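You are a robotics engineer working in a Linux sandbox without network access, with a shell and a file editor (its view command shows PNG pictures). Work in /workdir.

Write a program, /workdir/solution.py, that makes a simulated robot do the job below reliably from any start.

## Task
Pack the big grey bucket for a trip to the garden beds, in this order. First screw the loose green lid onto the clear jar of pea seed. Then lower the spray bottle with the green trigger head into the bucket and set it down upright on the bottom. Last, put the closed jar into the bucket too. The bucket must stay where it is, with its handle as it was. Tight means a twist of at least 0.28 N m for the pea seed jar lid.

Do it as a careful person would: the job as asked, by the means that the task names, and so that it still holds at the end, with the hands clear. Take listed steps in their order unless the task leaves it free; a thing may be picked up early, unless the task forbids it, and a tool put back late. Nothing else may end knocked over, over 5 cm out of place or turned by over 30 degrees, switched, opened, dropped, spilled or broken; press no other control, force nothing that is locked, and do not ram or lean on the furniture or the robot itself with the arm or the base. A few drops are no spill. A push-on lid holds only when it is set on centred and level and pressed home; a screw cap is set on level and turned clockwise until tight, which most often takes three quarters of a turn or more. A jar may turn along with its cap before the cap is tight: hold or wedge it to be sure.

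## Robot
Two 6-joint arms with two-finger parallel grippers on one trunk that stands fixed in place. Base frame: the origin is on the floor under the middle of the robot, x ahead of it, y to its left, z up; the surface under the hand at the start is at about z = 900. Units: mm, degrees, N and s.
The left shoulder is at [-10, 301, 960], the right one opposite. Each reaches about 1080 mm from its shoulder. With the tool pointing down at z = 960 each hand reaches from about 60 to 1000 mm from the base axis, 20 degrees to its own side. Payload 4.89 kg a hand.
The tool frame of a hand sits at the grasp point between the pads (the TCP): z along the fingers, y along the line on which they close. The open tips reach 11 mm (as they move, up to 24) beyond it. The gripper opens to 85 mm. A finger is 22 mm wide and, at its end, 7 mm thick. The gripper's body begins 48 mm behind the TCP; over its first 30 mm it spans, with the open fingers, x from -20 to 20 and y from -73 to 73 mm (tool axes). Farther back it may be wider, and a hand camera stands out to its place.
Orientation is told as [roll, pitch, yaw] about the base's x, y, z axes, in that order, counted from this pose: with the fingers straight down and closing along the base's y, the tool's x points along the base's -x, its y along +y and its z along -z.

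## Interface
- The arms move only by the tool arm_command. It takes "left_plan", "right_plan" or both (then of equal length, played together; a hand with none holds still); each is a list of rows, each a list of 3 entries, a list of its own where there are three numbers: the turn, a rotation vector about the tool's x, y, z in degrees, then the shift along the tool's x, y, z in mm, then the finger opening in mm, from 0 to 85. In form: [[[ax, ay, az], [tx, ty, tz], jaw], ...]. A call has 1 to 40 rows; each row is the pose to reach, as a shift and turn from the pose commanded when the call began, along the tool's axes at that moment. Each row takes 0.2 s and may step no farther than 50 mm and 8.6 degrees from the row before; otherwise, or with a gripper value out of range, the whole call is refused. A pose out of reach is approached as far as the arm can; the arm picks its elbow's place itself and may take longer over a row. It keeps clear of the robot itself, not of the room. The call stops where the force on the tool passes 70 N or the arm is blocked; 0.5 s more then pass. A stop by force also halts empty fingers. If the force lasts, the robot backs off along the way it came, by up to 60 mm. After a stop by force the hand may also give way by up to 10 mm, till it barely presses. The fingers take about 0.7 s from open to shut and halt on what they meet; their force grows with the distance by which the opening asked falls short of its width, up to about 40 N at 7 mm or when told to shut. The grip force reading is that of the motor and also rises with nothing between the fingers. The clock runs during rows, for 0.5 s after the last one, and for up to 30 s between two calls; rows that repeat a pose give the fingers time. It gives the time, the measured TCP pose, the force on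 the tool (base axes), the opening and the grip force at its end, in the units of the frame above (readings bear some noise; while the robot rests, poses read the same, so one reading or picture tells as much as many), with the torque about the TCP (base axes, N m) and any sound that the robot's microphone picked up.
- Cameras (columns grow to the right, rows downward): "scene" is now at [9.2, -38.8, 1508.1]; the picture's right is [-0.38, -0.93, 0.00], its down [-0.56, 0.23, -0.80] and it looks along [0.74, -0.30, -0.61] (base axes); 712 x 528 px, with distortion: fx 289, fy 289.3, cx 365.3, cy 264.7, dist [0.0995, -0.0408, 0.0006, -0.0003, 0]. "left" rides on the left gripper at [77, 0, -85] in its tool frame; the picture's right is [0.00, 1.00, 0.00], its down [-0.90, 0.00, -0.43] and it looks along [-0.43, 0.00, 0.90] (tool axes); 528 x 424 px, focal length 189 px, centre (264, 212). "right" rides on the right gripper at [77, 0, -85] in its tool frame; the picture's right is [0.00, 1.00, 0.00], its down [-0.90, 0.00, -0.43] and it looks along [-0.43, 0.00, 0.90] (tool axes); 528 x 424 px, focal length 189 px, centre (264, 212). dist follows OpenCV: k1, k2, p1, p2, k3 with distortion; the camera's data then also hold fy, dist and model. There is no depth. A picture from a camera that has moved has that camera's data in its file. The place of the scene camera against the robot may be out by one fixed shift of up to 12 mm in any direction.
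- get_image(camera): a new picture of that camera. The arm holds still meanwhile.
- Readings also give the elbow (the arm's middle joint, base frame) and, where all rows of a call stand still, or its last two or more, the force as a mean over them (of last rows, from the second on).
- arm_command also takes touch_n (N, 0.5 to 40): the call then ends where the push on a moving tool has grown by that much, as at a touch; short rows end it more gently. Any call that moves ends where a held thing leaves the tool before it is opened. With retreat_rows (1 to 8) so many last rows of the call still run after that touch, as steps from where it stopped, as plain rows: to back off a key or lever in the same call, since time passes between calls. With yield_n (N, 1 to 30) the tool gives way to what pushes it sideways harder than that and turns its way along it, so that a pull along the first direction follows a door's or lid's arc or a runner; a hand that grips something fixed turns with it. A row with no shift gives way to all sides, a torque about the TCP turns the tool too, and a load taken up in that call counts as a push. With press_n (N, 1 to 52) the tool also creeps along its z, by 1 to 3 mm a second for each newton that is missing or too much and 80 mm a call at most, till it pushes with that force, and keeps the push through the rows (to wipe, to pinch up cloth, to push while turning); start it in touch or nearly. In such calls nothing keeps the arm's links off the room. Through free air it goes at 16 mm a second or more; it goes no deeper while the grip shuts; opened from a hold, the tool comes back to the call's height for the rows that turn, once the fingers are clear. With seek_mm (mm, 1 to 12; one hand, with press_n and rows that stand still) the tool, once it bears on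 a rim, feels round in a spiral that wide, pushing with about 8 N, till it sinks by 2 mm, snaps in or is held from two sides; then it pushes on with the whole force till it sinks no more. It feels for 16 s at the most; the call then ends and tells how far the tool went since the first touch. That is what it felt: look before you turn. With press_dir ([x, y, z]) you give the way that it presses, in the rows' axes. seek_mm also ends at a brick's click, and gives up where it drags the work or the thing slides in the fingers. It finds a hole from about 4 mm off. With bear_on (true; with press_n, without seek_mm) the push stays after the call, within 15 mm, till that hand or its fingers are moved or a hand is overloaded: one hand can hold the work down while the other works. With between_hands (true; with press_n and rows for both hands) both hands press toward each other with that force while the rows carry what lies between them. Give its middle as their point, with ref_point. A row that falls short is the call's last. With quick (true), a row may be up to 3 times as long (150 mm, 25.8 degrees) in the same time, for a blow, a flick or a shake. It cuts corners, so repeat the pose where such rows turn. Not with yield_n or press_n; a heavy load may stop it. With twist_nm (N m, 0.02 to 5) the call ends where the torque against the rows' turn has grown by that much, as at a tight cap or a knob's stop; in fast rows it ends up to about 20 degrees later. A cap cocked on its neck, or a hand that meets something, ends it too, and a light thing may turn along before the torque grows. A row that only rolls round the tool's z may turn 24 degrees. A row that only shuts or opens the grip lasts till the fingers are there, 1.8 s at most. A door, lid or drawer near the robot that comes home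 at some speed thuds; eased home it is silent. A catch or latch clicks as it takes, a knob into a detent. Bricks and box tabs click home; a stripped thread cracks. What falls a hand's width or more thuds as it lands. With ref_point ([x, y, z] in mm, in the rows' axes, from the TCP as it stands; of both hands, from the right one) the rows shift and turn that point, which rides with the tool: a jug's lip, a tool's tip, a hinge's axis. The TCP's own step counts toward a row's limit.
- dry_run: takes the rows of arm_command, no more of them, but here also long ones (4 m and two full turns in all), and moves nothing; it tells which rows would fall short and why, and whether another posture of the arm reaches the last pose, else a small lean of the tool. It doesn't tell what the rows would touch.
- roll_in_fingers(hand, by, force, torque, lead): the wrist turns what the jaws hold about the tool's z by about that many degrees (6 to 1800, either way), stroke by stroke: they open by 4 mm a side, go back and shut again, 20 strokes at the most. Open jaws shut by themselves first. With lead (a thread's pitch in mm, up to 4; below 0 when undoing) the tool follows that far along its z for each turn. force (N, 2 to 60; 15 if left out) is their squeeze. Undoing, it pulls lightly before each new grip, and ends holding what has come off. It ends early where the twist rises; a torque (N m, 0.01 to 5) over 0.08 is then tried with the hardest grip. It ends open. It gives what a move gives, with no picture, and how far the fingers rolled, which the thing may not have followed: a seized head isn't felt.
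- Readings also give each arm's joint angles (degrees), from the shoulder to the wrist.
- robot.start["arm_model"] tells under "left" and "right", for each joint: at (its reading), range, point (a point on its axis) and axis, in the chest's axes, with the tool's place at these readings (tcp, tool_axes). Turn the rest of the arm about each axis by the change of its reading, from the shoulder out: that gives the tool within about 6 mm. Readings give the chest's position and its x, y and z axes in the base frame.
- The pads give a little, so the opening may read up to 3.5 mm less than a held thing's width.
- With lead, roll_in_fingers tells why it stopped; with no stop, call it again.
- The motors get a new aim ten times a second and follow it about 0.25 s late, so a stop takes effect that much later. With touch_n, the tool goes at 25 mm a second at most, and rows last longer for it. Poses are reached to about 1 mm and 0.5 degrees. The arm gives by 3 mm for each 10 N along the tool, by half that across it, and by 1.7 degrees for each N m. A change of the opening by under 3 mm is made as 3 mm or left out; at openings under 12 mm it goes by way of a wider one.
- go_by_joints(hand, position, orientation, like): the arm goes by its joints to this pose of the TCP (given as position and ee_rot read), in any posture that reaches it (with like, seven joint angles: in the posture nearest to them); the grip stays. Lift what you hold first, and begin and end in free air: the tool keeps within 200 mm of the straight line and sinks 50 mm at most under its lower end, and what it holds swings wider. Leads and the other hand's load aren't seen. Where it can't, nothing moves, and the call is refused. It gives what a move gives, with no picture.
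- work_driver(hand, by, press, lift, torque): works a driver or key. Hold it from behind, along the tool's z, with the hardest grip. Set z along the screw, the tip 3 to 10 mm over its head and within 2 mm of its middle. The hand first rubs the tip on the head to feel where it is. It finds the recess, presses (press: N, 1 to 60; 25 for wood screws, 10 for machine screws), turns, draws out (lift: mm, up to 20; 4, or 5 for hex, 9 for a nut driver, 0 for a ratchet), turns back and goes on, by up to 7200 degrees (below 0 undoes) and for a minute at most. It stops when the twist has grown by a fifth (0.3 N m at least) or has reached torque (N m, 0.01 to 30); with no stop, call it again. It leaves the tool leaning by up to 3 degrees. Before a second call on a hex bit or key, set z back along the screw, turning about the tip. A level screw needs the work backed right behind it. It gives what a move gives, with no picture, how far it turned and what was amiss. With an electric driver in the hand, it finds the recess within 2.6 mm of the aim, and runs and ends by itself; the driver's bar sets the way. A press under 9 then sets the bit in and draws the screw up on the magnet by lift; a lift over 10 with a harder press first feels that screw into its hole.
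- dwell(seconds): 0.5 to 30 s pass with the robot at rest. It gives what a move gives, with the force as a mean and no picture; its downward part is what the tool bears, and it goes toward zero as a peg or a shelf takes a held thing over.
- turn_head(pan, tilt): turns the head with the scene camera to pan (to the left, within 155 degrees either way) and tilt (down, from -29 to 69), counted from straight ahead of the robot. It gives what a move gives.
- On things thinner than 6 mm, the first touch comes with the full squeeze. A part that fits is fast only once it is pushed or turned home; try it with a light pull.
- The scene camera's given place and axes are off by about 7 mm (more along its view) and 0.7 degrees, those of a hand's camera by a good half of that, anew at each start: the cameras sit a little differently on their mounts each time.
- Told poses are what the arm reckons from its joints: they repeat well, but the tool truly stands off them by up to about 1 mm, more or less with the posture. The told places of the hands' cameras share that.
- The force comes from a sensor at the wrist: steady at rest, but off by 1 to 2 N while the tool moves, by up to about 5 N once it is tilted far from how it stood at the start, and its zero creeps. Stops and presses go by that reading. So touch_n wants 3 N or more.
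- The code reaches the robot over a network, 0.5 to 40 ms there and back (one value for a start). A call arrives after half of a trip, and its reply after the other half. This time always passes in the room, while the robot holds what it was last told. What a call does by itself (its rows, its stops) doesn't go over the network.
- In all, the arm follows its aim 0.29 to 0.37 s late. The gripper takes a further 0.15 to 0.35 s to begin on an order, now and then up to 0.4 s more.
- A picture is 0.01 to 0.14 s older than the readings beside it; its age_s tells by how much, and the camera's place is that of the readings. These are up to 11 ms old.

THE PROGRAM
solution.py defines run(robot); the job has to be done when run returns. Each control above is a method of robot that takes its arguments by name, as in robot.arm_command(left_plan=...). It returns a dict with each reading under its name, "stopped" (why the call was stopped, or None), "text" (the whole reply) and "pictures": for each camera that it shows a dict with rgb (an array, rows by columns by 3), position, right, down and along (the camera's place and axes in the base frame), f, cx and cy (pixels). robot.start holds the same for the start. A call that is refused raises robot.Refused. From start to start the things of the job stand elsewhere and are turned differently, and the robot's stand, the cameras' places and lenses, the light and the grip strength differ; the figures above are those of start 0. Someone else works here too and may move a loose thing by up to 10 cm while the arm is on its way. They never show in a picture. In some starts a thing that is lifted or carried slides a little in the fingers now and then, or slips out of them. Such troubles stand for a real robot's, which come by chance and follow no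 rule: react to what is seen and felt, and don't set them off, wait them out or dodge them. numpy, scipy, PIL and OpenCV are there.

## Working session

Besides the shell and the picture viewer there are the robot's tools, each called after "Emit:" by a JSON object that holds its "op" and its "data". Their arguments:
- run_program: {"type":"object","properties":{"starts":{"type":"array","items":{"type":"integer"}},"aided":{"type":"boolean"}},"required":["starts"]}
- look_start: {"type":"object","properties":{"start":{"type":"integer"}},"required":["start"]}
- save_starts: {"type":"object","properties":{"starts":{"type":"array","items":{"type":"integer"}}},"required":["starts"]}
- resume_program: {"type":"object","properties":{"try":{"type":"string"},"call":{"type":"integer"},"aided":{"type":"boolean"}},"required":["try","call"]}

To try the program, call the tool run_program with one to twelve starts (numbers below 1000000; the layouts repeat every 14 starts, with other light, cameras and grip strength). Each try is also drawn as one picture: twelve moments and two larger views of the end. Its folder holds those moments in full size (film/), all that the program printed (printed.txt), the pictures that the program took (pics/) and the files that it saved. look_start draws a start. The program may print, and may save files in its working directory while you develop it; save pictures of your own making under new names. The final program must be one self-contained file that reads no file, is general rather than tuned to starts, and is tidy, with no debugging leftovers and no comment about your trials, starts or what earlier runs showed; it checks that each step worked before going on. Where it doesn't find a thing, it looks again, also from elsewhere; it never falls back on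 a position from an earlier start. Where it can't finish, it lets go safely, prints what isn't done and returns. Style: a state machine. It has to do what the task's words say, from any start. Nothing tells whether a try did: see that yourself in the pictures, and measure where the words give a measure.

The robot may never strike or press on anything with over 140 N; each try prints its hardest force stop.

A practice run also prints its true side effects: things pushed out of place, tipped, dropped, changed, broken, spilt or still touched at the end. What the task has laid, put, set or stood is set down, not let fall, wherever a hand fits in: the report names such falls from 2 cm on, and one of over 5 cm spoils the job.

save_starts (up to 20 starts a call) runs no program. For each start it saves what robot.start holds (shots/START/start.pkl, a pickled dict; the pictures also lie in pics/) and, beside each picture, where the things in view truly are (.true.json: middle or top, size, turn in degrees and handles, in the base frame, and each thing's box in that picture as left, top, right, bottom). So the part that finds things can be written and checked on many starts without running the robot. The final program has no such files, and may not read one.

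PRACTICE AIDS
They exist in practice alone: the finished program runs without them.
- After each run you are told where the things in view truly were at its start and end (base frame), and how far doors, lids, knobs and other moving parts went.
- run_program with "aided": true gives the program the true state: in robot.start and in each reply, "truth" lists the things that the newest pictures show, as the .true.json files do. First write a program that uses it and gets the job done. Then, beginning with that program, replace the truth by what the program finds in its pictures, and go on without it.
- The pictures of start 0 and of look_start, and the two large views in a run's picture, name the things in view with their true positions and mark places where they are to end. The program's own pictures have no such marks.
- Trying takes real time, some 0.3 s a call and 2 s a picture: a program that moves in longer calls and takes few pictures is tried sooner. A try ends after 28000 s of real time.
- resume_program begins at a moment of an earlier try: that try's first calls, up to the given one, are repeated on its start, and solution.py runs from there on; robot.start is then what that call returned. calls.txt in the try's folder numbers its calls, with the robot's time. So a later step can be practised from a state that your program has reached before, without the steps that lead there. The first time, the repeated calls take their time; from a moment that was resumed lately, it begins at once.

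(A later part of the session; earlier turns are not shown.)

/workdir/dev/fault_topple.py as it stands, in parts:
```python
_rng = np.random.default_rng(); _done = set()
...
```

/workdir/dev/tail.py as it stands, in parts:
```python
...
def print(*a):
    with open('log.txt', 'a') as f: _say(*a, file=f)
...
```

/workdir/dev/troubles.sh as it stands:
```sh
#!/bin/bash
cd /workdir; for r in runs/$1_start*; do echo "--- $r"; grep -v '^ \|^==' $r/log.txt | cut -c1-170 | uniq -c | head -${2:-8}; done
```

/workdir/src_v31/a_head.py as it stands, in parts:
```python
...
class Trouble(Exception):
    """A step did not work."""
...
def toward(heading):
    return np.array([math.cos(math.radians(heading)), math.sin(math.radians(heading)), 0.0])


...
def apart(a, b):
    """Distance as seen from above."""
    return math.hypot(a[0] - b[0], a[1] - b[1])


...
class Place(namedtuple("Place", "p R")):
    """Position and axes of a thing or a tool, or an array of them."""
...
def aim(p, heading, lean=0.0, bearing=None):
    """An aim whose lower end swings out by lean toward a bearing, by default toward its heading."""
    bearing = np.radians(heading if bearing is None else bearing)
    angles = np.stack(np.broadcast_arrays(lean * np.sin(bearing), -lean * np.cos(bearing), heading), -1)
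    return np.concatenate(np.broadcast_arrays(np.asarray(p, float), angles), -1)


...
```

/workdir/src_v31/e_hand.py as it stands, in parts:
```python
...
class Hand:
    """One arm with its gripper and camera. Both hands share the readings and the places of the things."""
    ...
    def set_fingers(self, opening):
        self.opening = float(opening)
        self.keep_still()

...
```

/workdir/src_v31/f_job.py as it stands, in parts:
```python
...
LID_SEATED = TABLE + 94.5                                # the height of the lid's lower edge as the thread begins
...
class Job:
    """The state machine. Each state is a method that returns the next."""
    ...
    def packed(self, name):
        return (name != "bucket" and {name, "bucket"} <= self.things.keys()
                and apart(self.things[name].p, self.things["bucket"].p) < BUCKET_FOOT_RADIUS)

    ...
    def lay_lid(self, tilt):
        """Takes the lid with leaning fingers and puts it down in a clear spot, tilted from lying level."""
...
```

```bash
cd /workdir; (timeout 550 python dev/regress.py 0 024 025 026 028 > /tmp/r0.txt 2>&1 &) ; timeout 550 python dev/regress.py 1 024 025 026 028 > /tmp/r1.txt 2>&1; sleep 5; cat /tmp/r0.txt /tmp/r1.txt | cut -c1-220; dev/build.sh dev dev/fault_topple.py; cat dev/build.sh
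```

```text
028_start138 37 scene survey jar None (array([529.9, -56.9, 934. , 128.6]), 90, 0.94) ([494.0, -15.0, 934.0], 90)
028_start138 38 scene survey jar None (array([529.3, -61.2, 934. , 127.1]), 90, 0.91) ([494.0, -15.0, 934.0], 90)
028_start138 39 scene survey jar None (array([518.5, -58.1, 934. , 125.4]), 90, 0.94) ([494.0, -15.0, 934.0], 90)
028_start138 46 scene survey jar None (array([527.6, -58.3, 934. , 127. ]), 90, 0.96) ([494.0, -15.0, 934.0], 90)
028_start138 47 scene survey jar None (array([530.1, -60.8, 934. , 127.8]), 90, 0.89) ([494.0, -15.0, 934.0], 90)
028_start138 48 scene survey jar None (array([518.6, -57.9, 934. , 125.7]), 90, 0.92) ([494.0, -15.0, 934.0], 90)
028_start138 55 scene survey jar None (array([526.9, -58.3, 934. , 126.8]), 90, 0.9) ([494.0, -15.0, 934.0], 90)
028_start138 56 scene survey jar None (array([530.3, -60.6, 934. , 127.8]), 90, 0.85) ([494.0, -15.0, 934.0], 90)
028_start138 57 scene survey jar None (array([517. , -58.8, 934. , 124.4]), 90, 0.92) ([494.0, -15.0, 934.0], 90)
028_start138 64 scene survey jar None (array([530.7, -56.4, 934. , 129.2]), 90, 0.98) ([494.0, -15.0, 934.0], 90)
028_start138 65 scene survey jar None (array([529.7, -60.9, 934. , 127.5]), 90, 0.89) ([494.0, -15.0, 934.0], 90)
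028_start138 66 scene survey jar None (array([517. , -59. , 934. , 124.4]), 90, 0.88) ([494.0, -15.0, 934.0], 90)
028_start138 73 scene survey jar None (array([528.1, -57.9, 934. , 127.5]), 90, 0.92) ([494.0, -15.0, 934.0], 90)
028_start138 74 scene survey jar None (array([529.8, -61. , 934. , 127.3]), 90, 0.89) ([494.0, -15.0, 934.0], 90)
028_start138 75 scene survey jar None (array([519.5, -57.6, 934. , 125.9]), 90, 0.94) ([494.0, -15.0, 934.0], 90)
028_start138 82 scene survey jar None (array([529.7, -56.8, 934. , 128.6]), 90, 0.98) ([494.0, -15.0, 934.0], 90)
028_start138 83 scene survey jar None (array([529.7, -61. , 934. , 127.5]), 90, 0.89) ([494.0, -15.0, 934.0], 90)
028_start138 84 scene survey jar None (array([517.6, -58.6, 934. , 124.8]), 90, 0.9) ([494.0, -15.0, 934.0], 90)
028_start138 91 scene survey jar None (array([531.7, -55.5, 934. , 130.1]), 90, 0.94) ([494.0, -15.0, 934.0], 90)
028_start138 92 scene survey jar None (array([528.8, -61.5, 934. , 126.8]), 90, 0.89) ([494.0, -15.0, 934.0], 90)
028_start138 93 scene survey jar None (array([517.8, -58.3, 934. , 125. ]), 90, 0.9) ([494.0, -15.0, 934.0], 90)
028_start138 100 scene survey jar None (array([530.7, -56.3, 934. , 129.3]), 90, 0.96) ([494.0, -15.0, 934.0], 90)
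028_start138 101 scene survey jar None (array([529.4, -61.1, 934. , 127.1]), 90, 0.85) ([494.0, -15.0, 934.0], 90)
028_start138 102 scene survey jar None (array([520. , -57.2, 934. , 126.4]), 90, 0.96) ([494.0, -15.0, 934.0], 90)
028_start138 109 scene survey jar None (array([528.8, -57.6, 934. , 128. ]), 90, 0.9) ([494.0, -15.0, 934.0], 90)
028_start138 110 scene survey jar None (array([527.7, -62.1, 934. , 126.1]), 90, 0.85) ([494.0, -15.0, 934.0], 90)
028_start138 111 scene survey jar None (array([518.4, -58. , 934. , 125.6]), 90, 0.92) ([494.0, -15.0, 934.0], 90)
028_start138 118 scene survey jar None (array([529.9, -56.7, 934. , 128.8]), 90, 0.92) ([494.0, -15.0, 934.0], 90)
028_start138 119 scene survey jar None (array([530.5, -60.4, 934. , 128. ]), 90, 0.89) ([494.0, -15.0, 934.0], 90)
028_start138 120 scene survey jar None (array([518.9, -58. , 934. , 125.7]), 90, 0.86) ([494.0, -15.0, 934.0], 90)
337 pictures
028_start137 60 scene survey jar None (array([391.2, -55.2, 934. , 107.7]), 90, 0.61) ([386.0, 13.0, 934.0], 90)
028_start137 61 scene survey jar None (array([390.8, -50.5, 934. , 110.7]), 90, 0.49) ([386.0, 13.0, 934.0], 90)
028_start137 62 scene survey jar None (array([406.5, -41.9, 934. , 118.5]), 90, 0.83) ([386.0, 13.0, 934.0], 90)
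028_start137 69 scene survey jar None (array([393. , -54.6, 934. , 108.7]), 90, 0.53) ([386.0, 13.0, 934.0], 90)
028_start137 70 scene survey jar None (array([391.6, -53.8, 934. , 110.5]), 90, 0.65) ([386.0, 13.0, 934.0], 90)
028_start137 71 scene survey jar None (array([406.1, -42.3, 934. , 118.1]), 90, 0.73) ([386.0, 13.0, 934.0], 90)
028_start137 78 scene survey jar None (array([391.8, -54.8, 934. , 107.9]), 90, 0.61) ([386.0, 13.0, 934.0], 90)
028_start137 79 scene survey jar None (array([392.5, -53.8, 934. , 111.1]), 90, 0.64) ([386.0, 13.0, 934.0], 90)
028_start137 80 scene survey jar None (array([406.3, -42.2, 934. , 118.4]), 90, 0.81) ([386.0, 13.0, 934.0], 90)
028_start137 87 scene survey jar None (array([390.5, -55. , 934. , 107.1]), 90, 0.55) ([386.0, 13.0, 934.0], 90)
028_start137 88 scene survey jar None (array([381.6, -52.9, 934. , 104.7]), 90, 0.64) ([386.0, 13.0, 934.0], 90)
028_start137 89 scene survey jar None (array([411.2, -40.3, 934. , 121.4]), 90, 0.86) ([386.0, 13.0, 934.0], 90)
028_start137 96 scene survey jar None (array([390.2, -55.5, 934. , 106.9]), 90, 0.51) ([386.0, 13.0, 934.0], 90)
028_start137 97 scene survey jar None (array([388.8, -52.8, 934. , 109. ]), 90, 0.53) ([386.0, 13.0, 934.0], 90)
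028_start137 98 scene survey jar None (array([405.9, -42. , 934. , 118.3]), 90, 0.77) ([386.0, 13.0, 934.0], 90)
028_start137 105 scene survey jar None (array([389.7, -56.1, 934. , 106.7]), 90, 0.55) ([386.0, 13.0, 934.0], 90)
028_start137 106 scene survey jar None (array([392.4, -53.4, 934. , 110.9]), 90, 0.71) ([386.0, 13.0, 934.0], 90)
028_start137 107 scene survey jar None (array([405.5, -42.1, 934. , 117.9]), 90, 0.83) ([386.0, 13.0, 934.0], 90)
028_start137 114 scene survey jar None (array([394.3, -54.2, 934. , 109.4]), 90, 0.59) ([386.0, 13.0, 934.0], 90)
028_start137 115 scene survey jar None (array([391.9, -52.9, 934. , 110.7]), 90, 0.6) ([386.0, 13.0, 934.0], 90)
028_start137 116 scene survey jar None (array([410.1, -40.6, 934. , 120.8]), 90, 0.9) ([386.0, 13.0, 934.0], 90)
028_start137 123 scene survey jar None (array([405.4, -42.6, 934. , 118.3]), 90, 0.65) ([386.0, 13.0, 934.0], 90)
028_start137 124 scene survey jar None (array([391.6, -53.7, 934. , 110.2]), 90, 0.56) ([386.0, 13.0, 934.0], 90)
028_start137 125 scene survey jar None (array([406.3, -41.9, 934. , 118.4]), 90, 0.77) ([386.0, 13.0, 934.0], 90)
255 pictures
1622 lines; longest 298
#!/bin/bash
cd /workdir
python3 - "$@" <<'PY'
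import sys, glob, re, ast
parts = [open(p).read().strip('\n') for p in sorted(glob.glob('src/*.py'))]
text = '\n\n\n'.join(parts) + '\n'
if sys.argv[1:2] == ['dev']:
    text += ''.join(open(p).read() for p in ['dev/tail.py'] + sys.argv[2:])
else:
    text = ''.join(l for l in text.splitlines(True) if not l.lstrip().startswith('NOTE('))
ast.parse(text)
open('solution.py', 'w').write(text)
print(len(text.splitlines()), 'lines; longest', max(map(len, text.splitlines())))
PY
```

Emit:
{"op": "run_program", "data": {"starts": [156,160,161,162,163,164,165,166], "aided": true}}

```text
start 156: the program ran to its end; ended at 638 s after 300 calls; force stops 0; side effects: none; picture: runs/032_start156/film.png
truly, at the start (base frame, mm): pea seed jar middle [637.0, 13.0, 951.0], turned -99.0 degrees; plant mister middle [617.0, -273.0, 1012.0], turned 100.0 degrees; bucket middle [850.0, -191.0, 1032.0], turned -90.0 degrees; plant mister trigger middle [622.0, -304.0, 1078.0], turned to -0.0 degrees (shut 0.0, open 20.0); bucket handle middle [717.0, -191.0, 1138.0], turned to 93.0 degrees (shut 93.0, open -93.0)
truly, at the end (base frame, mm): pea seed jar middle [808.0, -160.0, 955.0], turned 0.0 degrees; plant mister middle [870.0, -236.0, 1016.0], turned 164.0 degrees; bucket middle [850.0, -191.0, 1032.0], turned -90.0 degrees
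truly, parts that move: plant mister trigger turns from 0 (shut) to 20 (open) degrees: -0 at the start, -0 to -0 on the way, -0 at the end; bucket handle turns from 93 (shut) to -93 (open) degrees: 93 at the start, 93 to 93 on the way, 93 at the end

start 160: the program ran to its end; ended at 509 s after 226 calls; force stops 0; side effects: none; picture: runs/032_start160/film.png
truly, at the start (base frame, mm): pea seed jar middle [488.0, 49.0, 951.0], turned 6.0 degrees; plant mister middle [502.0, -278.0, 1012.0], turned 50.0 degrees; bucket middle [763.0, 18.0, 1032.0], turned 38.0 degrees; plant mister trigger middle [482.0, -302.0, 1078.0], turned to -0.0 degrees (shut 0.0, open 20.0)
truly, at the end (base frame, mm): pea seed jar middle [723.0, 49.0, 955.0], turned 115.0 degrees; plant mister middle [782.0, -29.0, 1016.0], turned 166.0 degrees; bucket middle [763.0, 18.0, 1032.0], turned 38.0 degrees
truly, parts that move: plant mister trigger turns from 0 (shut) to 20 (open) degrees: -0 at the start, -0 to -0 on the way, -0 at the end; bucket handle turns from 93 (shut) to -93 (open) degrees: 93 at the start, 93 to 93 on the way, 93 at the end

start 161: the program ran to its end; ended at 470 s after 205 calls; force stops 0; side effects: none; picture: runs/032_start161/film.png
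truly, at the start (base frame, mm): pea seed jar middle [540.0, -66.0, 951.0], turned 50.0 degrees; plant mister middle [737.0, -463.0, 1012.0], turned -23.0 degrees; bucket middle [782.0, -72.0, 1032.0], turned -94.0 degrees; bucket handle middle [650.0, -62.0, 1138.0], turned to 93.0 degrees (shut 93.0, open -93.0)
truly, at the end (base frame, mm): pea seed jar middle [761.0, -119.0, 955.0], turned -134.0 degrees; plant mister middle [782.0, -23.0, 1016.0], turned -139.0 degrees; bucket middle [782.0, -72.0, 1032.0], turned -94.0 degrees
truly, parts that move: bucket handle turns from 93 (shut) to -93 (open) degrees: 93 at the start, 93 to 93 on the way, 93 at the end; plant mister trigger turns from 0 (shut) to 20 (open) degrees: -0 at the start, -0 to -0 on the way, -0 at the end

start 162: the program ran to its end; ended at 467 s after 199 calls; force stops 0; side effects: none; picture: runs/032_start162/film.png
truly, at the start (base frame, mm): pea seed jar middle [388.0, -61.0, 951.0], turned 116.0 degrees; plant mister middle [659.0, -403.0, 1012.0], turned -132.0 degrees; bucket middle [841.0, -50.0, 1032.0], turned -90.0 degrees
truly, at the end (base frame, mm): pea seed jar middle [793.0, -66.0, 955.0], turned -107.0 degrees; plant mister middle [890.0, -59.0, 1016.0], turned -137.0 degrees; bucket middle [841.0, -50.0, 1032.0], turned -90.0 degrees
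truly, parts that move: plant mister trigger turns from 0 (shut) to 20 (open) degrees: -0 at the start, -0 to -0 on the way, -0 at the end; bucket handle turns from 93 (shut) to -93 (open) degrees: 93 at the start, 93 to 93 on the way, 93 at the end

start 163: the program ran to its end; ended at 463 s after 204 calls; force stops 0; side effects: none; picture: runs/032_start163/film.png
truly, at the start (base frame, mm): pea seed jar middle [522.0, -118.0, 951.0], turned 119.0 degrees; plant mister middle [866.0, -534.0, 1012.0], turned 122.0 degrees; bucket middle [774.0, -88.0, 1032.0], turned 91.0 degrees
truly, at the end (base frame, mm): pea seed jar middle [737.0, -122.0, 955.0], turned -94.0 degrees; plant mister middle [796.0, -42.0, 1016.0], turned -158.0 degrees; bucket middle [774.0, -88.0, 1032.0], turned 91.0 degrees
truly, parts that move: plant mister trigger turns from 0 (shut) to 20 (open) degrees: -0 at the start, -0 to -0 on the way, -0 at the end; wand valve turns from 0 (shut) to 90 (open) degrees: -0 at the start, -0 to -0 on the way, -0 at the end; bucket handle turns from 93 (shut) to -93 (open) degrees: 93 at the start, 93 to 93 on the way, 93 at the end

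start 164: the program ran to its end; ended at 617 s after 275 calls; force stops 0; side effects: none; picture: runs/032_start164/film.png
truly, at the start (base frame, mm): pea seed jar middle [452.0, -11.0, 951.0], turned 100.0 degrees; plant mister middle [514.0, -344.0, 1012.0], turned -146.0 degrees; bucket middle [739.0, 56.0, 1032.0], turned -83.0 degrees; bucket handle middle [607.0, 40.0, 1138.0], turned to 93.0 degrees (shut 93.0, open -93.0); plant mister trigger middle [540.0, -327.0, 1078.0], turned to -0.0 degrees (shut 0.0, open 20.0)
truly, at the end (base frame, mm): pea seed jar middle [692.0, 31.0, 955.0], turned -70.0 degrees; plant mister middle [787.0, 46.0, 1016.0], turned -136.0 degrees; bucket middle [739.0, 56.0, 1032.0], turned -83.0 degrees
truly, parts that move: bucket handle turns from 93 (shut) to -93 (open) degrees: 93 at the start, 93 to 93 on the way, 93 at the end; plant mister trigger turns from 0 (shut) to 20 (open) degrees: -0 at the start, -0 to -0 on the way, -0 at the end

start 165: the program ran to its end; ended at 473 s after 207 calls; force stops 0; side effects: none; picture: runs/032_start165/film.png
truly, at the start (base frame, mm): pea seed jar middle [434.0, -73.0, 951.0], turned 4.0 degrees; plant mister middle [771.0, -430.0, 1012.0], turned -101.0 degrees; bucket middle [679.0, -87.0, 1032.0], turned 63.0 degrees
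truly, at the end (base frame, mm): pea seed jar middle [629.0, -114.0, 955.0], turned 178.0 degrees; plant mister middle [721.0, -84.0, 1016.0], turned -118.0 degrees; bucket middle [679.0, -87.0, 1032.0], turned 63.0 degrees
truly, parts that move: bucket handle turns from 93 (shut) to -93 (open) degrees: 93 at the start, 93 to 93 on the way, 93 at the end; plant mister trigger turns from 0 (shut) to 20 (open) degrees: -0 at the start, -0 to -0 on the way, -0 at the end

start 166: the program ran to its end; ended at 502 s after 205 calls; force stops 0; side effects: none; picture: runs/032_start166/film.png
truly, at the start (base frame, mm): pea seed jar middle [551.0, -90.0, 951.0], turned -134.0 degrees; plant mister middle [621.0, -497.0, 1012.0], turned -1.0 degrees; bucket middle [808.0, -42.0, 1032.0], turned 21.0 degrees
truly, at the end (base frame, mm): pea seed jar middle [779.0, -88.0, 955.0], turned 75.0 degrees; plant mister middle [806.0, 4.0, 1016.0], turned -143.0 degrees; bucket middle [808.0, -42.0, 1032.0], turned 21.0 degrees
truly, parts that move: plant mister trigger turns from 0 (shut) to 20 (open) degrees: -0 at the start, -0 to -0 on the way, -0 at the end; bucket handle turns from 93 (shut) to -93 (open) degrees: 93 at the start, 93 to 93 on the way, 93 at the end
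```

```bash
cd /workdir; dev/troubles.sh 032 14
```

```text
--- runs/032_start156
      1 seat_lid: the left arm was stopped: stopped in row 7 (left hand): the held thing left the tool; the commanded pose is now the measured one
      2 pack_bottle: the bottle slid in the fingers as it was lifted
      1 INJECTED [426.5 103.7 934.   84.8  30.1 -70.5] 516.2636519939222
      1 pack_jar: INJECTED
      1 Done: the lid is tight, and the bottle and the jar stand in the bucket.
--- runs/032_start160
      1 INJECTED [455.  134.3 934.   89.   13.6 -81.3] 329.04732373841733
      1 pack_jar: INJECTED
      1 pack_jar: the right arm was stopped: stopped in row 6 (right hand): the held thing left the tool; the commanded pose is now the measured one
      1 Done: the lid is tight, and the bottle and the jar stand in the bucket.
--- runs/032_start161
      1 INJECTED [ 582.3    3.7  934.    77.5  -45.8 -120.6] 213.7665316659492
      1 pack_jar: INJECTED
      1 Done: the lid is tight, and the bottle and the jar stand in the bucket.
--- runs/032_start162
      1 INJECTED [411.6 -59.4 934.  -74.6  50.4  56. ] 428.78526504179666
      1 pack_jar: INJECTED
      1 Done: the lid is tight, and the bottle and the jar stand in the bucket.
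--- runs/032_start163
      1 INJECTED [ 512.1  -48.4  934.    80.   -41.2 -117.3] 264.1964843267364
      1 pack_jar: INJECTED
      1 Done: the lid is tight, and the bottle and the jar stand in the bucket.
--- runs/032_start164
      1 INJECTED [558.2 -24.5 900.    0.   -0.  374.6] 195.9580187002917
      1 take_lid: INJECTED
      1 INJECTED [528.  -91.7 934.  -86.7 -24.3 105.7] 254.66681280158187
      1 pack_jar: INJECTED
      1 Done: the lid is tight, and the bottle and the jar stand in the bucket.
--- runs/032_start165
      1 INJECTED [ 505.1 -105.5  934.   -83.7  -33.2  111.6] 171.6638681902829
      1 pack_jar: INJECTED
      1 Done: the lid is tight, and the bottle and the jar stand in the bucket.
--- runs/032_start166
      1 INJECTED [ 501.9 -121.6  934.   -84.8  -30.2  109.6] 311.9210229853489
      1 pack_jar: INJECTED
      1 Done: the lid is tight, and the bottle and the jar stand in the bucket.
```

View /workdir/runs/032_start162/film.png

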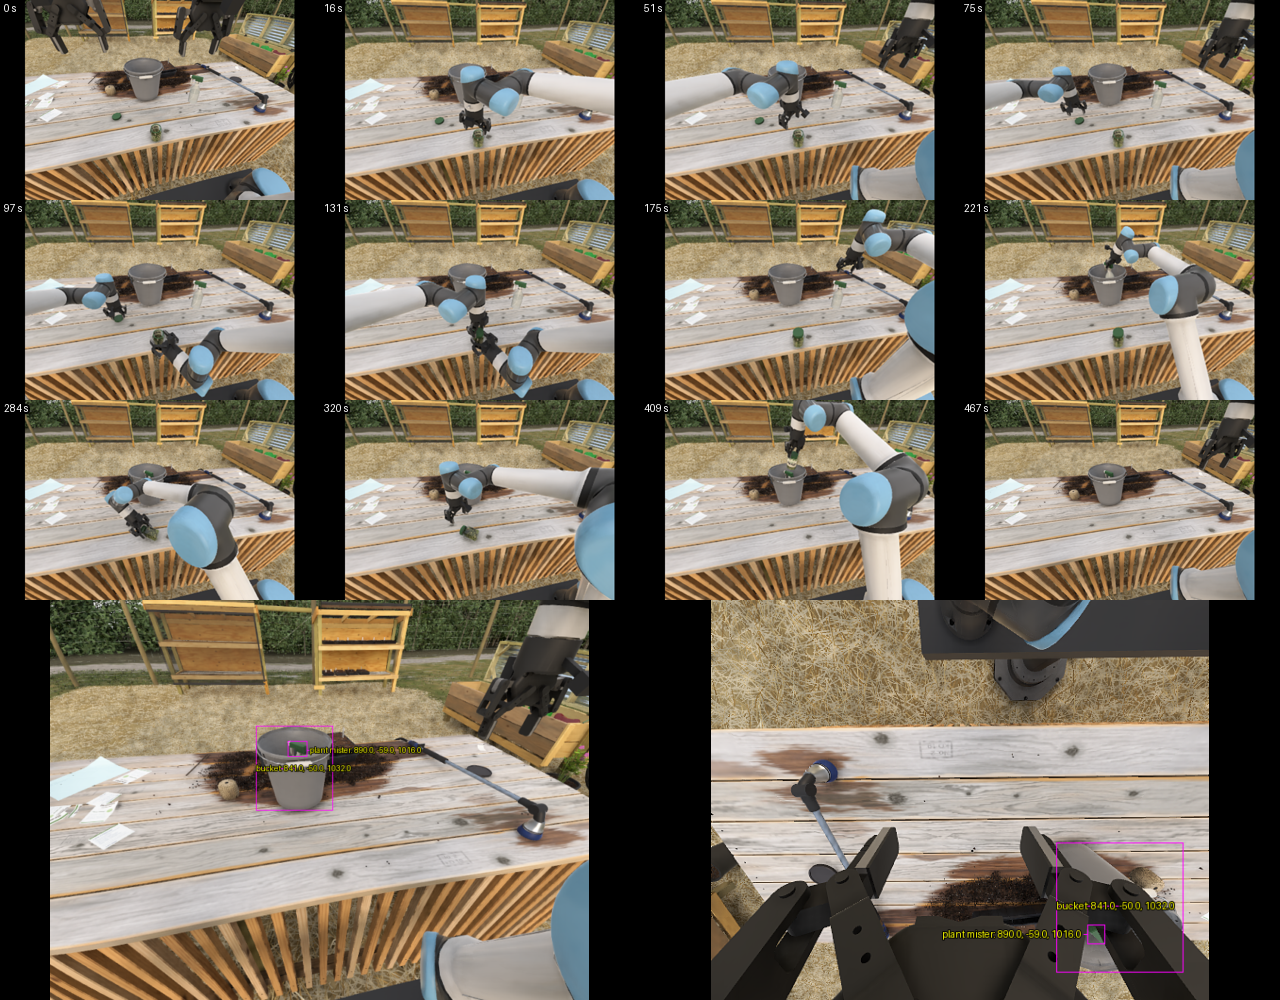

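```bash
cd /workdir; cat dev/fault_mix.py; ls dev; cat dev/both.sh; timeout 560 dev/both.sh 0 1 2>&1 | tail -40 | cut -c1-200
```

```text
# fault chosen from the layout, so one batch covers several
_done = set()
def _mode():
    return int(abs(_S.start["left_position"][0]) * 10 + abs(_S.start["pictures"]["scene"]["position"][0]) * 100) % 4
_command = Hand.command
def _faulty_command(self, turns, shifts, **options):
    r = _command(self, turns, shifts, **options)
    j = _S.job
    if _mode() == 0 and _S.state == 'screw_lid' and j.turned > 80 and 'a' not in _done:
        _done.add('a'); raise Trouble('INJECTED mid screw')
    if _mode() == 1 and _S.state == 'seat_lid' and self.side == 'left' and self.aim[2] < LID_SEATED + 19.5 and 'b' not in _done:
        _done.add('b'); print('INJECTED drop over neck'); keep = self.opening; self.set_fingers(70); self.opening = keep
    return r
Hand.command = _faulty_command
_take_lid = Job.take_lid
def take_lid(self):
    if _mode() == 2 and 'c' not in _done:
        _done.add('c'); print('INJECTED on edge'); self.locate(self.left, 'lid'); self.lay_lid(-90.0); return self.recover
    if _mode() == 3 and 'd' not in _done:
        _done.add('d'); print('INJECTED cramped'); self.locate(self.left, 'lid'); return self.shift_lid
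    return _take_lid(self)
Job.take_lid = take_lid
def pack_bottle(self): return None
Job.pack_bottle = pack_bottle
base.py
both.sh
build.sh
e1.py
e2.py
e3.py
e4.py
fault_bucket.py
fault_flip.py
fault_mix.py
fault_topple.py
fault_topple_look.py
geo.py
ih.py
inhand.pkl
kin.py
lib.py
lying2.py
lyingfit.py
mont.py
pre.py
regress.py
showfail.py
stub.py
stub_fallen.py
tail.py
troubles.sh
vis.py
#!/bin/bash
cd /workdir; (OMP_NUM_THREADS=1 python3 dev/stub.py 0 $1 $2 > /tmp/o0 2>&1 & OMP_NUM_THREADS=1 python3 dev/stub.py 1 $1 $2 > /tmp/o1 2>&1; wait); cat /tmp/o0 /tmp/o1
0 0  calls 134 cpu 11 [[11.0], ['right', 9.6]] 
2 0  calls 137 cpu 11 [[13.7], ['right', 14.0]] 
4 0  calls 139 cpu 12 [[12.9], ['right', 14.9]] 
6 0  calls 136 cpu 12 [[13.5], ['right', 14.7]] 
8 0  calls 136 cpu 12 [[13.6], ['right', 14.0]] 
10 0  calls 138 cpu 12 [[13.7], ['right', 14.2]] 
12 0  calls 142 cpu 11 [[13.9], ['right', 14.8]] 
1 0  calls 136 cpu 14 [[11.4], ['left', 14.6]] 
3 0  calls 152 cpu 12 [[14.0], ['right', 14.7]] 
5 0  calls 146 cpu 12 [[13.9], ['right', 14.2]] 
7 0  calls 144 cpu 12 [[12.1], ['right', 14.5]] 
9 0  calls 146 cpu 13 [[13.6], ['right', 14.2]] 
11 0  calls 144 cpu 13 [[13.8], ['right', 14.9]] 
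13 0  calls 136 cpu 12 [[13.8], ['right', 14.1]] 
```

```bash
cd /workdir; cat dev/fault_flip.py dev/fault_bucket.py; cat > dev/fault_mix2.py <<'EOF'

_done = set(); _rng = np.random.default_rng(); _MODE = int(_rng.integers(5))
_command = Hand.command
def _faulty_command(self, turns, shifts, **options):
    r = _command(self, turns, shifts, **options)
    j = _S.job
    if _MODE == 0 and _S.state == 'screw_lid' and j.turned > 80 and 'a' not in _done:
        _done.add('a'); raise Trouble('INJECTED mid screw')
    if _MODE == 1 and _S.state == 'seat_lid' and self.side == 'left' and self.aim[2] < LID_SEATED + 19.5 and 'b' not in _done:
        _done.add('b'); print('INJECTED drop over neck'); keep = self.opening; self.set_fingers(70); self.opening = keep
    return r
Hand.command = _faulty_command
_take_lid = Job.take_lid
def take_lid(self):
    if _MODE >= 2 and 'c' not in _done:
        _done.add('c'); print('INJECTED', {2: 'on edge', 3: 'flip', 4: 'flip'}[_MODE]); self.locate(self.left, 'lid'); self.lay_lid(-90.0 if _MODE == 2 else -124.0); return self.recover
    return _take_lid(self)
Job.take_lid = take_lid
def _misbelieve(self, name):
    if name + 'moved' not in _done and _rng.uniform() < 0.4:
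        for k in range(30):
            t = self.things[name]; p = t.p + _rng.uniform(30, 100) * toward(_rng.uniform(0, 360))
            if p[0] > 380 and all(apart(p, o.p) > (230 if n == 'bucket' else 110) for n, o in self.things.items() if n != name):
                self.things[name] = Place(p, t.R); print('INJECTED moved', name, p - t.p); break
    _done.add(name + 'moved')
_locate = Job.locate
def locate(self, hand, name, *a, **k):
    s = _locate(self, hand, name, *a, **k)
    if (_S.state, name) in (('take_lid', 'lid'), ('pack_bottle', 'bottle'), ('pack_jar', 'jar')) and not self.packed(name) and (name != 'lid' or _MODE < 2):
        _misbelieve(self, name); s = s._replace(place=self.things[name])
    return s
Job.locate = locate
EOF
dev/build.sh dev dev/fault_mix2.py
```

```text
_hollow = is_hollow; _count = []
def is_hollow(lid):
    _count.append(1); r = _hollow(lid); print('   hollow', r); return r or len(_count) <= 3
Job.hold_jar = lambda self: None
Job.hold_jar.__name__ = 'hold_jar'

_done = set()
_measure = Job.measure
def measure(self):
    nxt = _measure(self)
    if self.closed and 'a' not in _done:
        _done.add('a'); b = self.things['bucket']
        ang = (abs(_S.start["left_position"][0]) * 1000) % 360
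        self.things['bucket'] = Place(b.p + 55 * toward(ang), b.R); print('INJECTED bucket shift', ang)
    return nxt
Job.measure = measure
1623 lines; longest 298
```

Emit:
{"op": "run_program", "data": {"starts": [167,168,169,170,171,172,173,174,175,176,177,178], "aided": true}}

```text
start 167: the program ran to its end; ended at 484 s after 210 calls; force stops 0; side effects: none; picture: runs/033_start167/film.png
truly, at the start (base frame, mm): pea seed jar middle [484.0, 15.0, 951.0], turned 112.0 degrees; plant mister middle [604.0, -396.0, 1012.0], turned -129.0 degrees; bucket middle [778.0, 45.0, 1032.0], turned 173.0 degrees; plant mister trigger middle [624.0, -372.0, 1078.0], turned to -0.0 degrees (shut 0.0, open 20.0)
truly, at the end (base frame, mm): pea seed jar middle [762.0, -6.0, 955.0], turned -56.0 degrees; plant mister middle [768.0, 89.0, 1016.0], turned -132.0 degrees; bucket middle [778.0, 45.0, 1032.0], turned 173.0 degrees
truly, parts that move: plant mister trigger turns from 0 (shut) to 20 (open) degrees: -0 at the start, -0 to -0 on the way, -0 at the end; bucket handle turns from 93 (shut) to -93 (open) degrees: 93 at the start, 93 to 93 on the way, 93 at the end

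start 168: the program ran to its end; ended at 437 s after 186 calls; force stops 0; side effects: none; picture: runs/033_start168/film.png
truly, at the start (base frame, mm): pea seed jar middle [421.0, -9.0, 951.0], turned -154.0 degrees; plant mister middle [838.0, -470.0, 1012.0], turned -44.0 degrees; bucket middle [801.0, -117.0, 1032.0], turned -8.0 degrees
truly, at the end (base frame, mm): pea seed jar middle [813.0, -70.0, 955.0], turned -107.0 degrees; plant mister middle [751.0, -134.0, 1016.0], turned -31.0 degrees; bucket middle [801.0, -117.0, 1032.0], turned -8.0 degrees
truly, parts that move: bucket handle turns from 93 (shut) to -93 (open) degrees: 93 at the start, 93 to 93 on the way, 93 at the end; plant mister trigger turns from 0 (shut) to 20 (open) degrees: -0 at the start, -0 to -0 on the way, -0 at the end

start 169: the program ran to its end; ended at 464 s after 197 calls; force stops 0; side effects: none; picture: runs/033_start169/film.png
truly, at the start (base frame, mm): pea seed jar middle [413.0, -43.0, 951.0], turned -114.0 degrees; plant mister middle [567.0, -329.0, 1012.0], turned 77.0 degrees; bucket middle [834.0, 75.0, 1032.0], turned -1.0 degrees; plant mister trigger middle [560.0, -360.0, 1078.0], turned to -0.0 degrees (shut 0.0, open 20.0)
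truly, at the end (base frame, mm): pea seed jar middle [796.0, 39.0, 955.0], turned 144.0 degrees; plant mister middle [858.0, 122.0, 1016.0], turned -144.0 degrees; bucket middle [834.0, 75.0, 1032.0], turned -1.0 degrees
truly, parts that move: plant mister trigger turns from 0 (shut) to 20 (open) degrees: -0 at the start, -0 to -0 on the way, -0 at the end; bucket handle turns from 93 (shut) to -93 (open) degrees: 93 at the start, 93 to 93 on the way, 93 at the end

start 170: the program ran to its end; ended at 724 s after 373 calls; force stops 0; side effects: none; picture: runs/033_start170/film.png
truly, at the start (base frame, mm): pea seed jar middle [637.0, 13.0, 951.0], turned -99.0 degrees; plant mister middle [617.0, -273.0, 1012.0], turned 100.0 degrees; bucket middle [850.0, -191.0, 1032.0], turned -90.0 degrees; plant mister trigger middle [622.0, -304.0, 1078.0], turned to -0.0 degrees (shut 0.0, open 20.0); bucket handle middle [717.0, -191.0, 1138.0], turned to 93.0 degrees (shut 93.0, open -93.0)
truly, at the end (base frame, mm): pea seed jar middle [636.0, 14.0, 951.0], turned -99.0 degrees; plant mister middle [617.0, -273.0, 1012.0], turned 100.0 degrees; bucket middle [850.0, -191.0, 1032.0], turned -90.0 degrees; plant mister trigger middle [622.0, -304.0, 1078.0], turned to -0.0 degrees (shut 0.0, open 20.0)
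truly, parts that move: plant mister trigger turns from 0 (shut) to 20 (open) degrees: -0 at the start, -0 to -0 on the way, -0 at the end; bucket handle turns from 93 (shut) to -93 (open) degrees: 93 at the start, 93 to 93 on the way, 93 at the end

start 171: the program ran to its end; ended at 480 s after 202 calls; force stops 0; side effects: none; picture: runs/033_start171/film.png
truly, at the start (base frame, mm): pea seed jar middle [530.0, -154.0, 951.0], turned -130.0 degrees; plant mister middle [683.0, -319.0, 1012.0], turned -76.0 degrees; bucket middle [768.0, -79.0, 1032.0], turned 14.0 degrees
truly, at the end (base frame, mm): pea seed jar middle [716.0, -87.0, 955.0], turned 106.0 degrees; plant mister middle [813.0, -91.0, 1016.0], turned -141.0 degrees; bucket middle [768.0, -79.0, 1032.0], turned 14.0 degrees
truly, parts that move: plant mister trigger turns from 0 (shut) to 20 (open) degrees: -0 at the start, -0 to -0 on the way, -0 at the end; bucket handle turns from 93 (shut) to -93 (open) degrees: 93 at the start, 93 to 93 on the way, 93 at the end

start 172: the program ran to its end; ended at 496 s after 214 calls; force stops 0; side effects: none; picture: runs/033_start172/film.png
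truly, at the start (base frame, mm): pea seed jar middle [400.0, -33.0, 951.0], turned -38.0 degrees; plant mister middle [760.0, -568.0, 1012.0], turned -74.0 degrees; bucket middle [779.0, -114.0, 1032.0], turned 166.0 degrees
truly, at the end (base frame, mm): pea seed jar middle [741.0, -155.0, 955.0], turned 124.0 degrees; plant mister middle [791.0, -71.0, 1016.0], turned -160.0 degrees; bucket middle [779.0, -114.0, 1032.0], turned 166.0 degrees
truly, parts that move: plant mister trigger turns from 0 (shut) to 20 (open) degrees: -0 at the start, -0 to -0 on the way, -0 at the end; bucket handle turns from 93 (shut) to -93 (open) degrees: 93 at the start, 93 to 93 on the way, 93 at the end; wand valve turns from 0 (shut) to 90 (open) degrees: -0 at the start, -0 to -0 on the way, -0 at the end

start 173: the program ran to its end; ended at 544 s after 230 calls; force stops 0; side effects: none; picture: runs/033_start173/film.png
truly, at the start (base frame, mm): pea seed jar middle [557.0, 127.0, 951.0], turned -76.0 degrees; plant mister middle [517.0, -338.0, 1012.0], turned -111.0 degrees; bucket middle [774.0, 2.0, 1032.0], turned 0.0 degrees; plant mister trigger middle [528.0, -308.0, 1078.0], turned to -0.0 degrees (shut 0.0, open 20.0)
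truly, at the end (base frame, mm): pea seed jar middle [756.0, -48.0, 955.0], turned 129.0 degrees; plant mister middle [771.0, 48.0, 1016.0], turned -138.0 degrees; bucket middle [774.0, 2.0, 1032.0], turned 0.0 degrees
truly, parts that move: plant mister trigger turns from 0 (shut) to 20 (open) degrees: -0 at the start, -0 to -0 on the way, -0 at the end; bucket handle turns from 93 (shut) to -93 (open) degrees: 93 at the start, 93 to 93 on the way, 93 at the end

start 174: the program ran to its end; ended at 463 s after 209 calls; force stops 0; side effects: none; picture: runs/033_start174/film.png
truly, at the start (base frame, mm): pea seed jar middle [488.0, 49.0, 951.0], turned 6.0 degrees; plant mister middle [502.0, -278.0, 1012.0], turned 50.0 degrees; bucket middle [763.0, 18.0, 1032.0], turned 38.0 degrees; plant mister trigger middle [482.0, -302.0, 1078.0], turned to -0.0 degrees (shut 0.0, open 20.0)
truly, at the end (base frame, mm): pea seed jar middle [723.0, 48.0, 955.0], turned 114.0 degrees; plant mister middle [783.0, -27.0, 1016.0], turned 167.0 degrees; bucket middle [763.0, 18.0, 1032.0], turned 38.0 degrees
truly, parts that move: plant mister trigger turns from 0 (shut) to 20 (open) degrees: -0 at the start, -0 to -0 on the way, -0 at the end; bucket handle turns from 93 (shut) to -93 (open) degrees: 93 at the start, 93 to 93 on the way, 93 at the end

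start 175: the program ran to its end; ended at 595 s after 255 calls; force stops 0; side effects: none; picture: runs/033_start175/film.png
truly, at the start (base frame, mm): pea seed jar middle [540.0, -66.0, 951.0], turned 50.0 degrees; plant mister middle [737.0, -463.0, 1012.0], turned -23.0 degrees; bucket middle [782.0, -72.0, 1032.0], turned -94.0 degrees; bucket handle middle [650.0, -63.0, 1138.0], turned to 93.0 degrees (shut 93.0, open -93.0)
truly, at the end (base frame, mm): pea seed jar middle [753.0, -117.0, 955.0], turned -124.0 degrees; plant mister middle [786.0, -28.0, 1016.0], turned -146.0 degrees; bucket middle [782.0, -72.0, 1032.0], turned -94.0 degrees
truly, parts that move: bucket handle turns from 93 (shut) to -93 (open) degrees: 93 at the start, 93 to 93 on the way, 93 at the end; plant mister trigger turns from 0 (shut) to 20 (open) degrees: -0 at the start, -0 to -0 on the way, -0 at the end

start 176: the program ran to its end; ended at 409 s after 173 calls; force stops 0; side effects: none; picture: runs/033_start176/film.png
truly, at the start (base frame, mm): pea seed jar middle [388.0, -61.0, 951.0], turned 116.0 degrees; plant mister middle [659.0, -403.0, 1012.0], turned -132.0 degrees; bucket middle [841.0, -50.0, 1032.0], turned -90.0 degrees; bucket handle middle [708.0, -50.0, 1138.0], turned to 93.0 degrees (shut 93.0, open -93.0)
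truly, at the end (base frame, mm): pea seed jar middle [793.0, -68.0, 955.0], turned -81.0 degrees; plant mister middle [890.0, -61.0, 1016.0], turned -141.0 degrees; bucket middle [841.0, -50.0, 1032.0], turned -90.0 degrees
truly, parts that move: bucket handle turns from 93 (shut) to -93 (open) degrees: 93 at the start, 93 to 93 on the way, 93 at the end; plant mister trigger turns from 0 (shut) to 20 (open) degrees: -0 at the start, -0 to -0 on the way, -0 at the end

start 177: the program ran to its end; ended at 765 s after 384 calls; force stops 0; side effects: none; picture: runs/033_start177/film.png
truly, at the start (base frame, mm): pea seed jar middle [522.0, -118.0, 951.0], turned 119.0 degrees; plant mister middle [866.0, -534.0, 1012.0], turned 122.0 degrees; bucket middle [774.0, -88.0, 1032.0], turned 91.0 degrees
truly, at the end (base frame, mm): pea seed jar middle [522.0, -119.0, 951.0], turned 118.0 degrees; plant mister middle [866.0, -534.0, 1012.0], turned 122.0 degrees; bucket middle [774.0, -88.0, 1032.0], turned 91.0 degrees
truly, parts that move: plant mister trigger turns from 0 (shut) to 20 (open) degrees: -0 at the start, -0 to -0 on the way, -0 at the end; wand valve turns from 0 (shut) to 90 (open) degrees: -0 at the start, -0 to -0 on the way, -0 at the end; bucket handle turns from 93 (shut) to -93 (open) degrees: 93 at the start, 93 to 93 on the way, 93 at the end

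start 178: the program ran to its end; ended at 554 s after 241 calls; force stops 0; side effects: none; picture: runs/033_start178/film.png
truly, at the start (base frame, mm): pea seed jar middle [452.0, -11.0, 951.0], turned 100.0 degrees; plant mister middle [514.0, -344.0, 1012.0], turned -146.0 degrees; bucket middle [739.0, 56.0, 1032.0], turned -83.0 degrees; bucket handle middle [607.0, 40.0, 1138.0], turned to 93.0 degrees (shut 93.0, open -93.0); plant mister trigger middle [540.0, -327.0, 1078.0], turned to -0.0 degrees (shut 0.0, open 20.0)
truly, at the end (base frame, mm): pea seed jar middle [727.0, 3.0, 955.0], turned -64.0 degrees; plant mister middle [730.0, 100.0, 1016.0], turned -132.0 degrees; bucket middle [739.0, 56.0, 1032.0], turned -83.0 degrees
truly, parts that move: bucket handle turns from 93 (shut) to -93 (open) degrees: 93 at the start, 93 to 93 on the way, 93 at the end; plant mister trigger turns from 0 (shut) to 20 (open) degrees: -0 at the start, -0 to -0 on the way, -0 at the end
```

```bash
cd /workdir; dev/troubles.sh 033 14; cut -c1-210 runs/033_start170/log.txt | sed -n 14,75p
```

```text
--- runs/033_start167
      1 screw_lid: INJECTED mid screw
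      1 INJECTED moved bottle [  7. -84.   0.]
      1 pack_bottle: the bottle is not where it was
      1 INJECTED moved jar [ 11.  -91.7   0. ]
      1 pack_jar: the jar is not in front of the hand
      1 Done: the lid is tight, and the bottle and the jar stand in the bucket.
--- runs/033_start168
      1 INJECTED on edge
      1 Done: the lid is tight, and the bottle and the jar stand in the bucket.
--- runs/033_start169
      1 screw_lid: INJECTED mid screw
      1 pack_bottle: the bottle slid in the fingers as it was lifted
      1 recover: the right arm was stopped: stopped in row 4 (right hand): the held thing left the tool; the commanded pose is now the measured one
      1 Done: the lid is tight, and the bottle and the jar stand in the bucket.
--- runs/033_start170
      1 INJECTED moved lid [  5.1 -38.9   0. ]
      1 take_lid: the lid is not where it was
      1 seat_lid: the left arm was stopped: stopped in row 7 (left hand): the held thing left the tool; the commanded pose is now the measured one
      1 INJECTED drop over neck
      1 seat_lid: the lid did not go over the jar's neck
      9 survey: not found: jar
      1 Not done: screwing the lid on, packing the bottle, packing the jar, the last check
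--- runs/033_start171
      1 INJECTED flip
      1 Done: the lid is tight, and the bottle and the jar stand in the bucket.
--- runs/033_start172
      1 screw_lid: INJECTED mid screw
      1 INJECTED moved bottle [34.7 59.9  0. ]
      1 pack_bottle: the bottle is not in front of the hand
      1 INJECTED moved jar [ 44.2 -47.4   0. ]
      1 pack_jar: the jar is not where it was
      1 Done: the lid is tight, and the bottle and the jar stand in the bucket.
--- runs/033_start173
      1 INJECTED drop over neck
      1 seat_lid: the lid did not go over the jar's neck
      1 survey: not found: lid
      1 INJECTED moved bottle [ 74.7 -35.2   0. ]
      1 pack_bottle: the bottle is not where it was
      1 Done: the lid is tight, and the bottle and the jar stand in the bucket.
--- runs/033_start174
      1 INJECTED flip
      1 INJECTED moved jar [-69.5 -36.6   0. ]
      1 pack_jar: the jar is not where it was
      1 Done: the lid is tight, and the bottle and the jar stand in the bucket.
--- runs/033_start175
      1 INJECTED flip
      1 seat_lid: the left arm was stopped: stopped in row 12 (left hand): the held thing left the tool; the commanded pose is now the measured one
      1 Done: the lid is tight, and the bottle and the jar stand in the bucket.
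--- runs/033_start176
      1 screw_lid: INJECTED mid screw
      1 Done: the lid is tight, and the bottle and the jar stand in the bucket.
--- runs/033_start177
      1 INJECTED moved lid [33.1 -3.1  0. ]
      1 take_lid: the lid is not where it was
      1 seat_lid: the left arm was stopped: stopped in row 7 (left hand): the held thing left the tool; the commanded pose is now the measured one
      1 seat_lid: the left arm was stopped: stopped in row 8 (left hand): the held thing left the tool; the commanded pose is now the measured one
      1 INJECTED drop over neck
      1 seat_lid: the lid did not go over the jar's neck
      8 survey: not found: jar
      1 Not done: screwing the lid on, packing the bottle, packing the jar, the last check
--- runs/033_start178
      1 INJECTED on edge
      1 INJECTED moved bottle [29.8 -6.8  0. ]
      1 pack_bottle: the bottle is not where it was
      1 INJECTED moved jar [-60.3  45.9   0. ]
      1 pack_jar: the jar is not where it was
      1 Done: the lid is tight, and the bottle and the jar stand in the bucket.
   [8] jar [636.9  18.9   0. ] sup 0.99 err [-0.1  5.9  0. ]
   [9] jar [633.  12.   0.] sup 1.00 err [-4. -1.  0.]
   [10] jar [637.   18.2   0. ] sup 1.00 err [-0.   5.2  0. ]
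   [11] jar [642.8  13.1   0. ] sup 1.00 err [5.8 0.1 0. ]
== take_lid #29 t=64.3
   [12] lid [651.2 230.2   0. ] sup 1.00 err [1.2 0.2 0. ]
INJECTED moved lid [  5.1 -38.9   0. ]
   [13] lid [650.5 230.    0. ] sup 0.84 err [0.5 0.  0. ]
take_lid: the lid is not where it was
== recover #34 t=74.3
== survey #39 t=84.1
   [14] bottle [ 640.2 -263.1  -81.6] sup 0.98 err [24.9  0.  -1.6]
   [14] jar [662.7  21.8   0. ] sup 0.91 err [25.7  8.8  0. ]
   [14] lid [678.  245.2   0. ] sup 0.98 err [28.  15.2  0. ]
== measure #41 t=85.1
   [15] bucket [ 865.2 -185.4    0. ] sup 0.85 err [15.2  5.6  0. ]
   [16] jar [636.9  13.7   0. ] sup 1.00 err [-0.1  0.7  0. ]
   [17] bucket [ 852.4 -189.6    0. ] sup 0.74 err [2.4 1.4 0. ]
   [18] bottle [ 614.5 -262.2  -80.4] sup 0.98 err [-0.8  1.  -0.4]
== take_lid #51 t=102.2
   [19] lid [651.2 230.2   0. ] sup 1.00 err [1.2 0.2 0. ]
   [20] lid [650.7 230.4   0. ] sup 0.82 err [0.7 0.4 0. ]
   grip 57.60 [0.4 0.3 3.8] [-0.   0.1  0. ]
   [21] in hand lid gap 57.3 F 22.8 [0.2 0.2 0.4] believed [650.8 230.5 924.4  -0.1   0.    0. ] seen [650.4 231.3 925.5  -0.1   0.8  -0. ] sup 0.86 true [650. 231. 926. -97.   0.]
== hold_jar #60 t=116.8
   hold 30 35.00
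   [22] jar [636.2  14.3 -35.2] sup 0.95 err [-0.8  1.3  0. ]
== seat_lid #66 t=131.2
   [23] in hand lid gap 57.3 F 22.1 [0.3 0.2 0.5] believed [650.3 231.1 925.5  -0.1   0.8  -0. ] seen [650.5 231.1 925.4  -0.1   0.5  -0. ] sup 0.82 true [650. 231. 926. -97.   0.]
   #68 arm_command ['stopped in row 7 (left hand): the held thing left the tool; the commanded pose is now the measured o']
seat_lid: the left arm was stopped: stopped in row 7 (left hand): the held thing left the tool; the commanded pose is now the measured one
== recover #68 t=133.4
== survey #78 t=157.6
   [24] bottle [ 640.1 -263.1  -81.6] sup 0.98 err [24.9  0.1 -1.6]
   [24] jar [662.2  22.8   0. ] sup 0.85 err [25.2  9.8  0. ]
   [24] lid [728.1 239.    0. ] sup 1.00 err [29.1 15.   0. ]
== measure #80 t=158.6
   [25] bucket [ 866.3 -185.4    0. ] sup 0.83 err [16.3  5.6  0. ]
   [26] jar [636.6  14.4   0. ] sup 1.00 err [-0.4  1.4  0. ]
   [27] bucket [ 852.6 -189.3    0. ] sup 0.76 err [2.6 1.7 0. ]
   [28] bottle [ 614.7 -262.   -80.5] sup 0.98 err [-0.5  1.1 -0.5]
== take_lid #90 t=175.7
   [29] lid [699.6 223.9   0. ] sup 0.92 err [ 0.6 -0.1  0. ]
   [30] lid [699.2 224.3   0. ] sup 0.89 err [0.2 0.3 0. ]
   grip 57.30 [0.6 0.1 0.8] [0.  0.1 0. ]
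   [31] in hand lid gap 57.3 F 23.8 [0.4 0.2 0. ] believed [698.6 224.1 925.1  -0.   -0.2  -0.3] seen [699.4 225.  923.9  -0.   -0.1  -0.3] sup 0.82 true [698. 225. 925. -98.   0.]
== hold_jar #99 t=190.0
   hold 30 35.00
   [32] jar [635.7  14.7 -35.1] sup 0.88 err [-1.3  1.7  0. ]
== seat_lid #105 t=204.8
   [33] in hand lid gap 57.3 F 24.3 [0.8 0.  0.3] believed [699.4 225.  923.8  -0.   -0.1  -0.3] seen [699.4 225.1 923.8  -0.   -0.2  -0.3] sup 0.84 true [698. 225. 925. -98.   0.]
   [34] in hand lid gap 57.3 F 23.9 [0.7 0.3 0.4] believed [ 636.1   14.7 1049.2   -0.1   -0.1  140.5] seen [ 638.2   15.7 1049.2    0.1    0.1  140.5] sup 0.82 true [ 638.   15. 1050.   43.    0.]
   [34] jar [636.8  15.3 -35.1] sup 0.60 err [0.8 1.3 0. ]
   [35] in hand lid gap 57.3 F 23.8 [ 0.7 -0.2  0.7] believed [ 636.1   15.3 1016.5    0.     0.2  140.9] seen [ 636.5   14.8 1016.9   -0.4   -0.3  140.9] sup 0.77 true [ 636.   15. 1017.   43.    0.]
INJECTED drop over neck
   #115 arm_command ['stopped in row 4 (left hand): the force on the tool changed by as much as was asked; the commanded p']
   seat stopped in row 4 (left hand): the force on the tool changed  [ 636.5   14.8 1008.6   -0.2    0.3  140.7] [0.5 0.1 1. ]
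   #116 arm_command ['the left tool went since the first touch: [-3.0, -5.2, 0.2]']
   seek [ 634.    10.1 1008.6   -0.2   -0.6  140.7] [ 4.5 -1.2  7.3]
seat_lid: the lid did not go over the jar's neck
== recover #116 t=238.3
== survey #128 t=270.2
```

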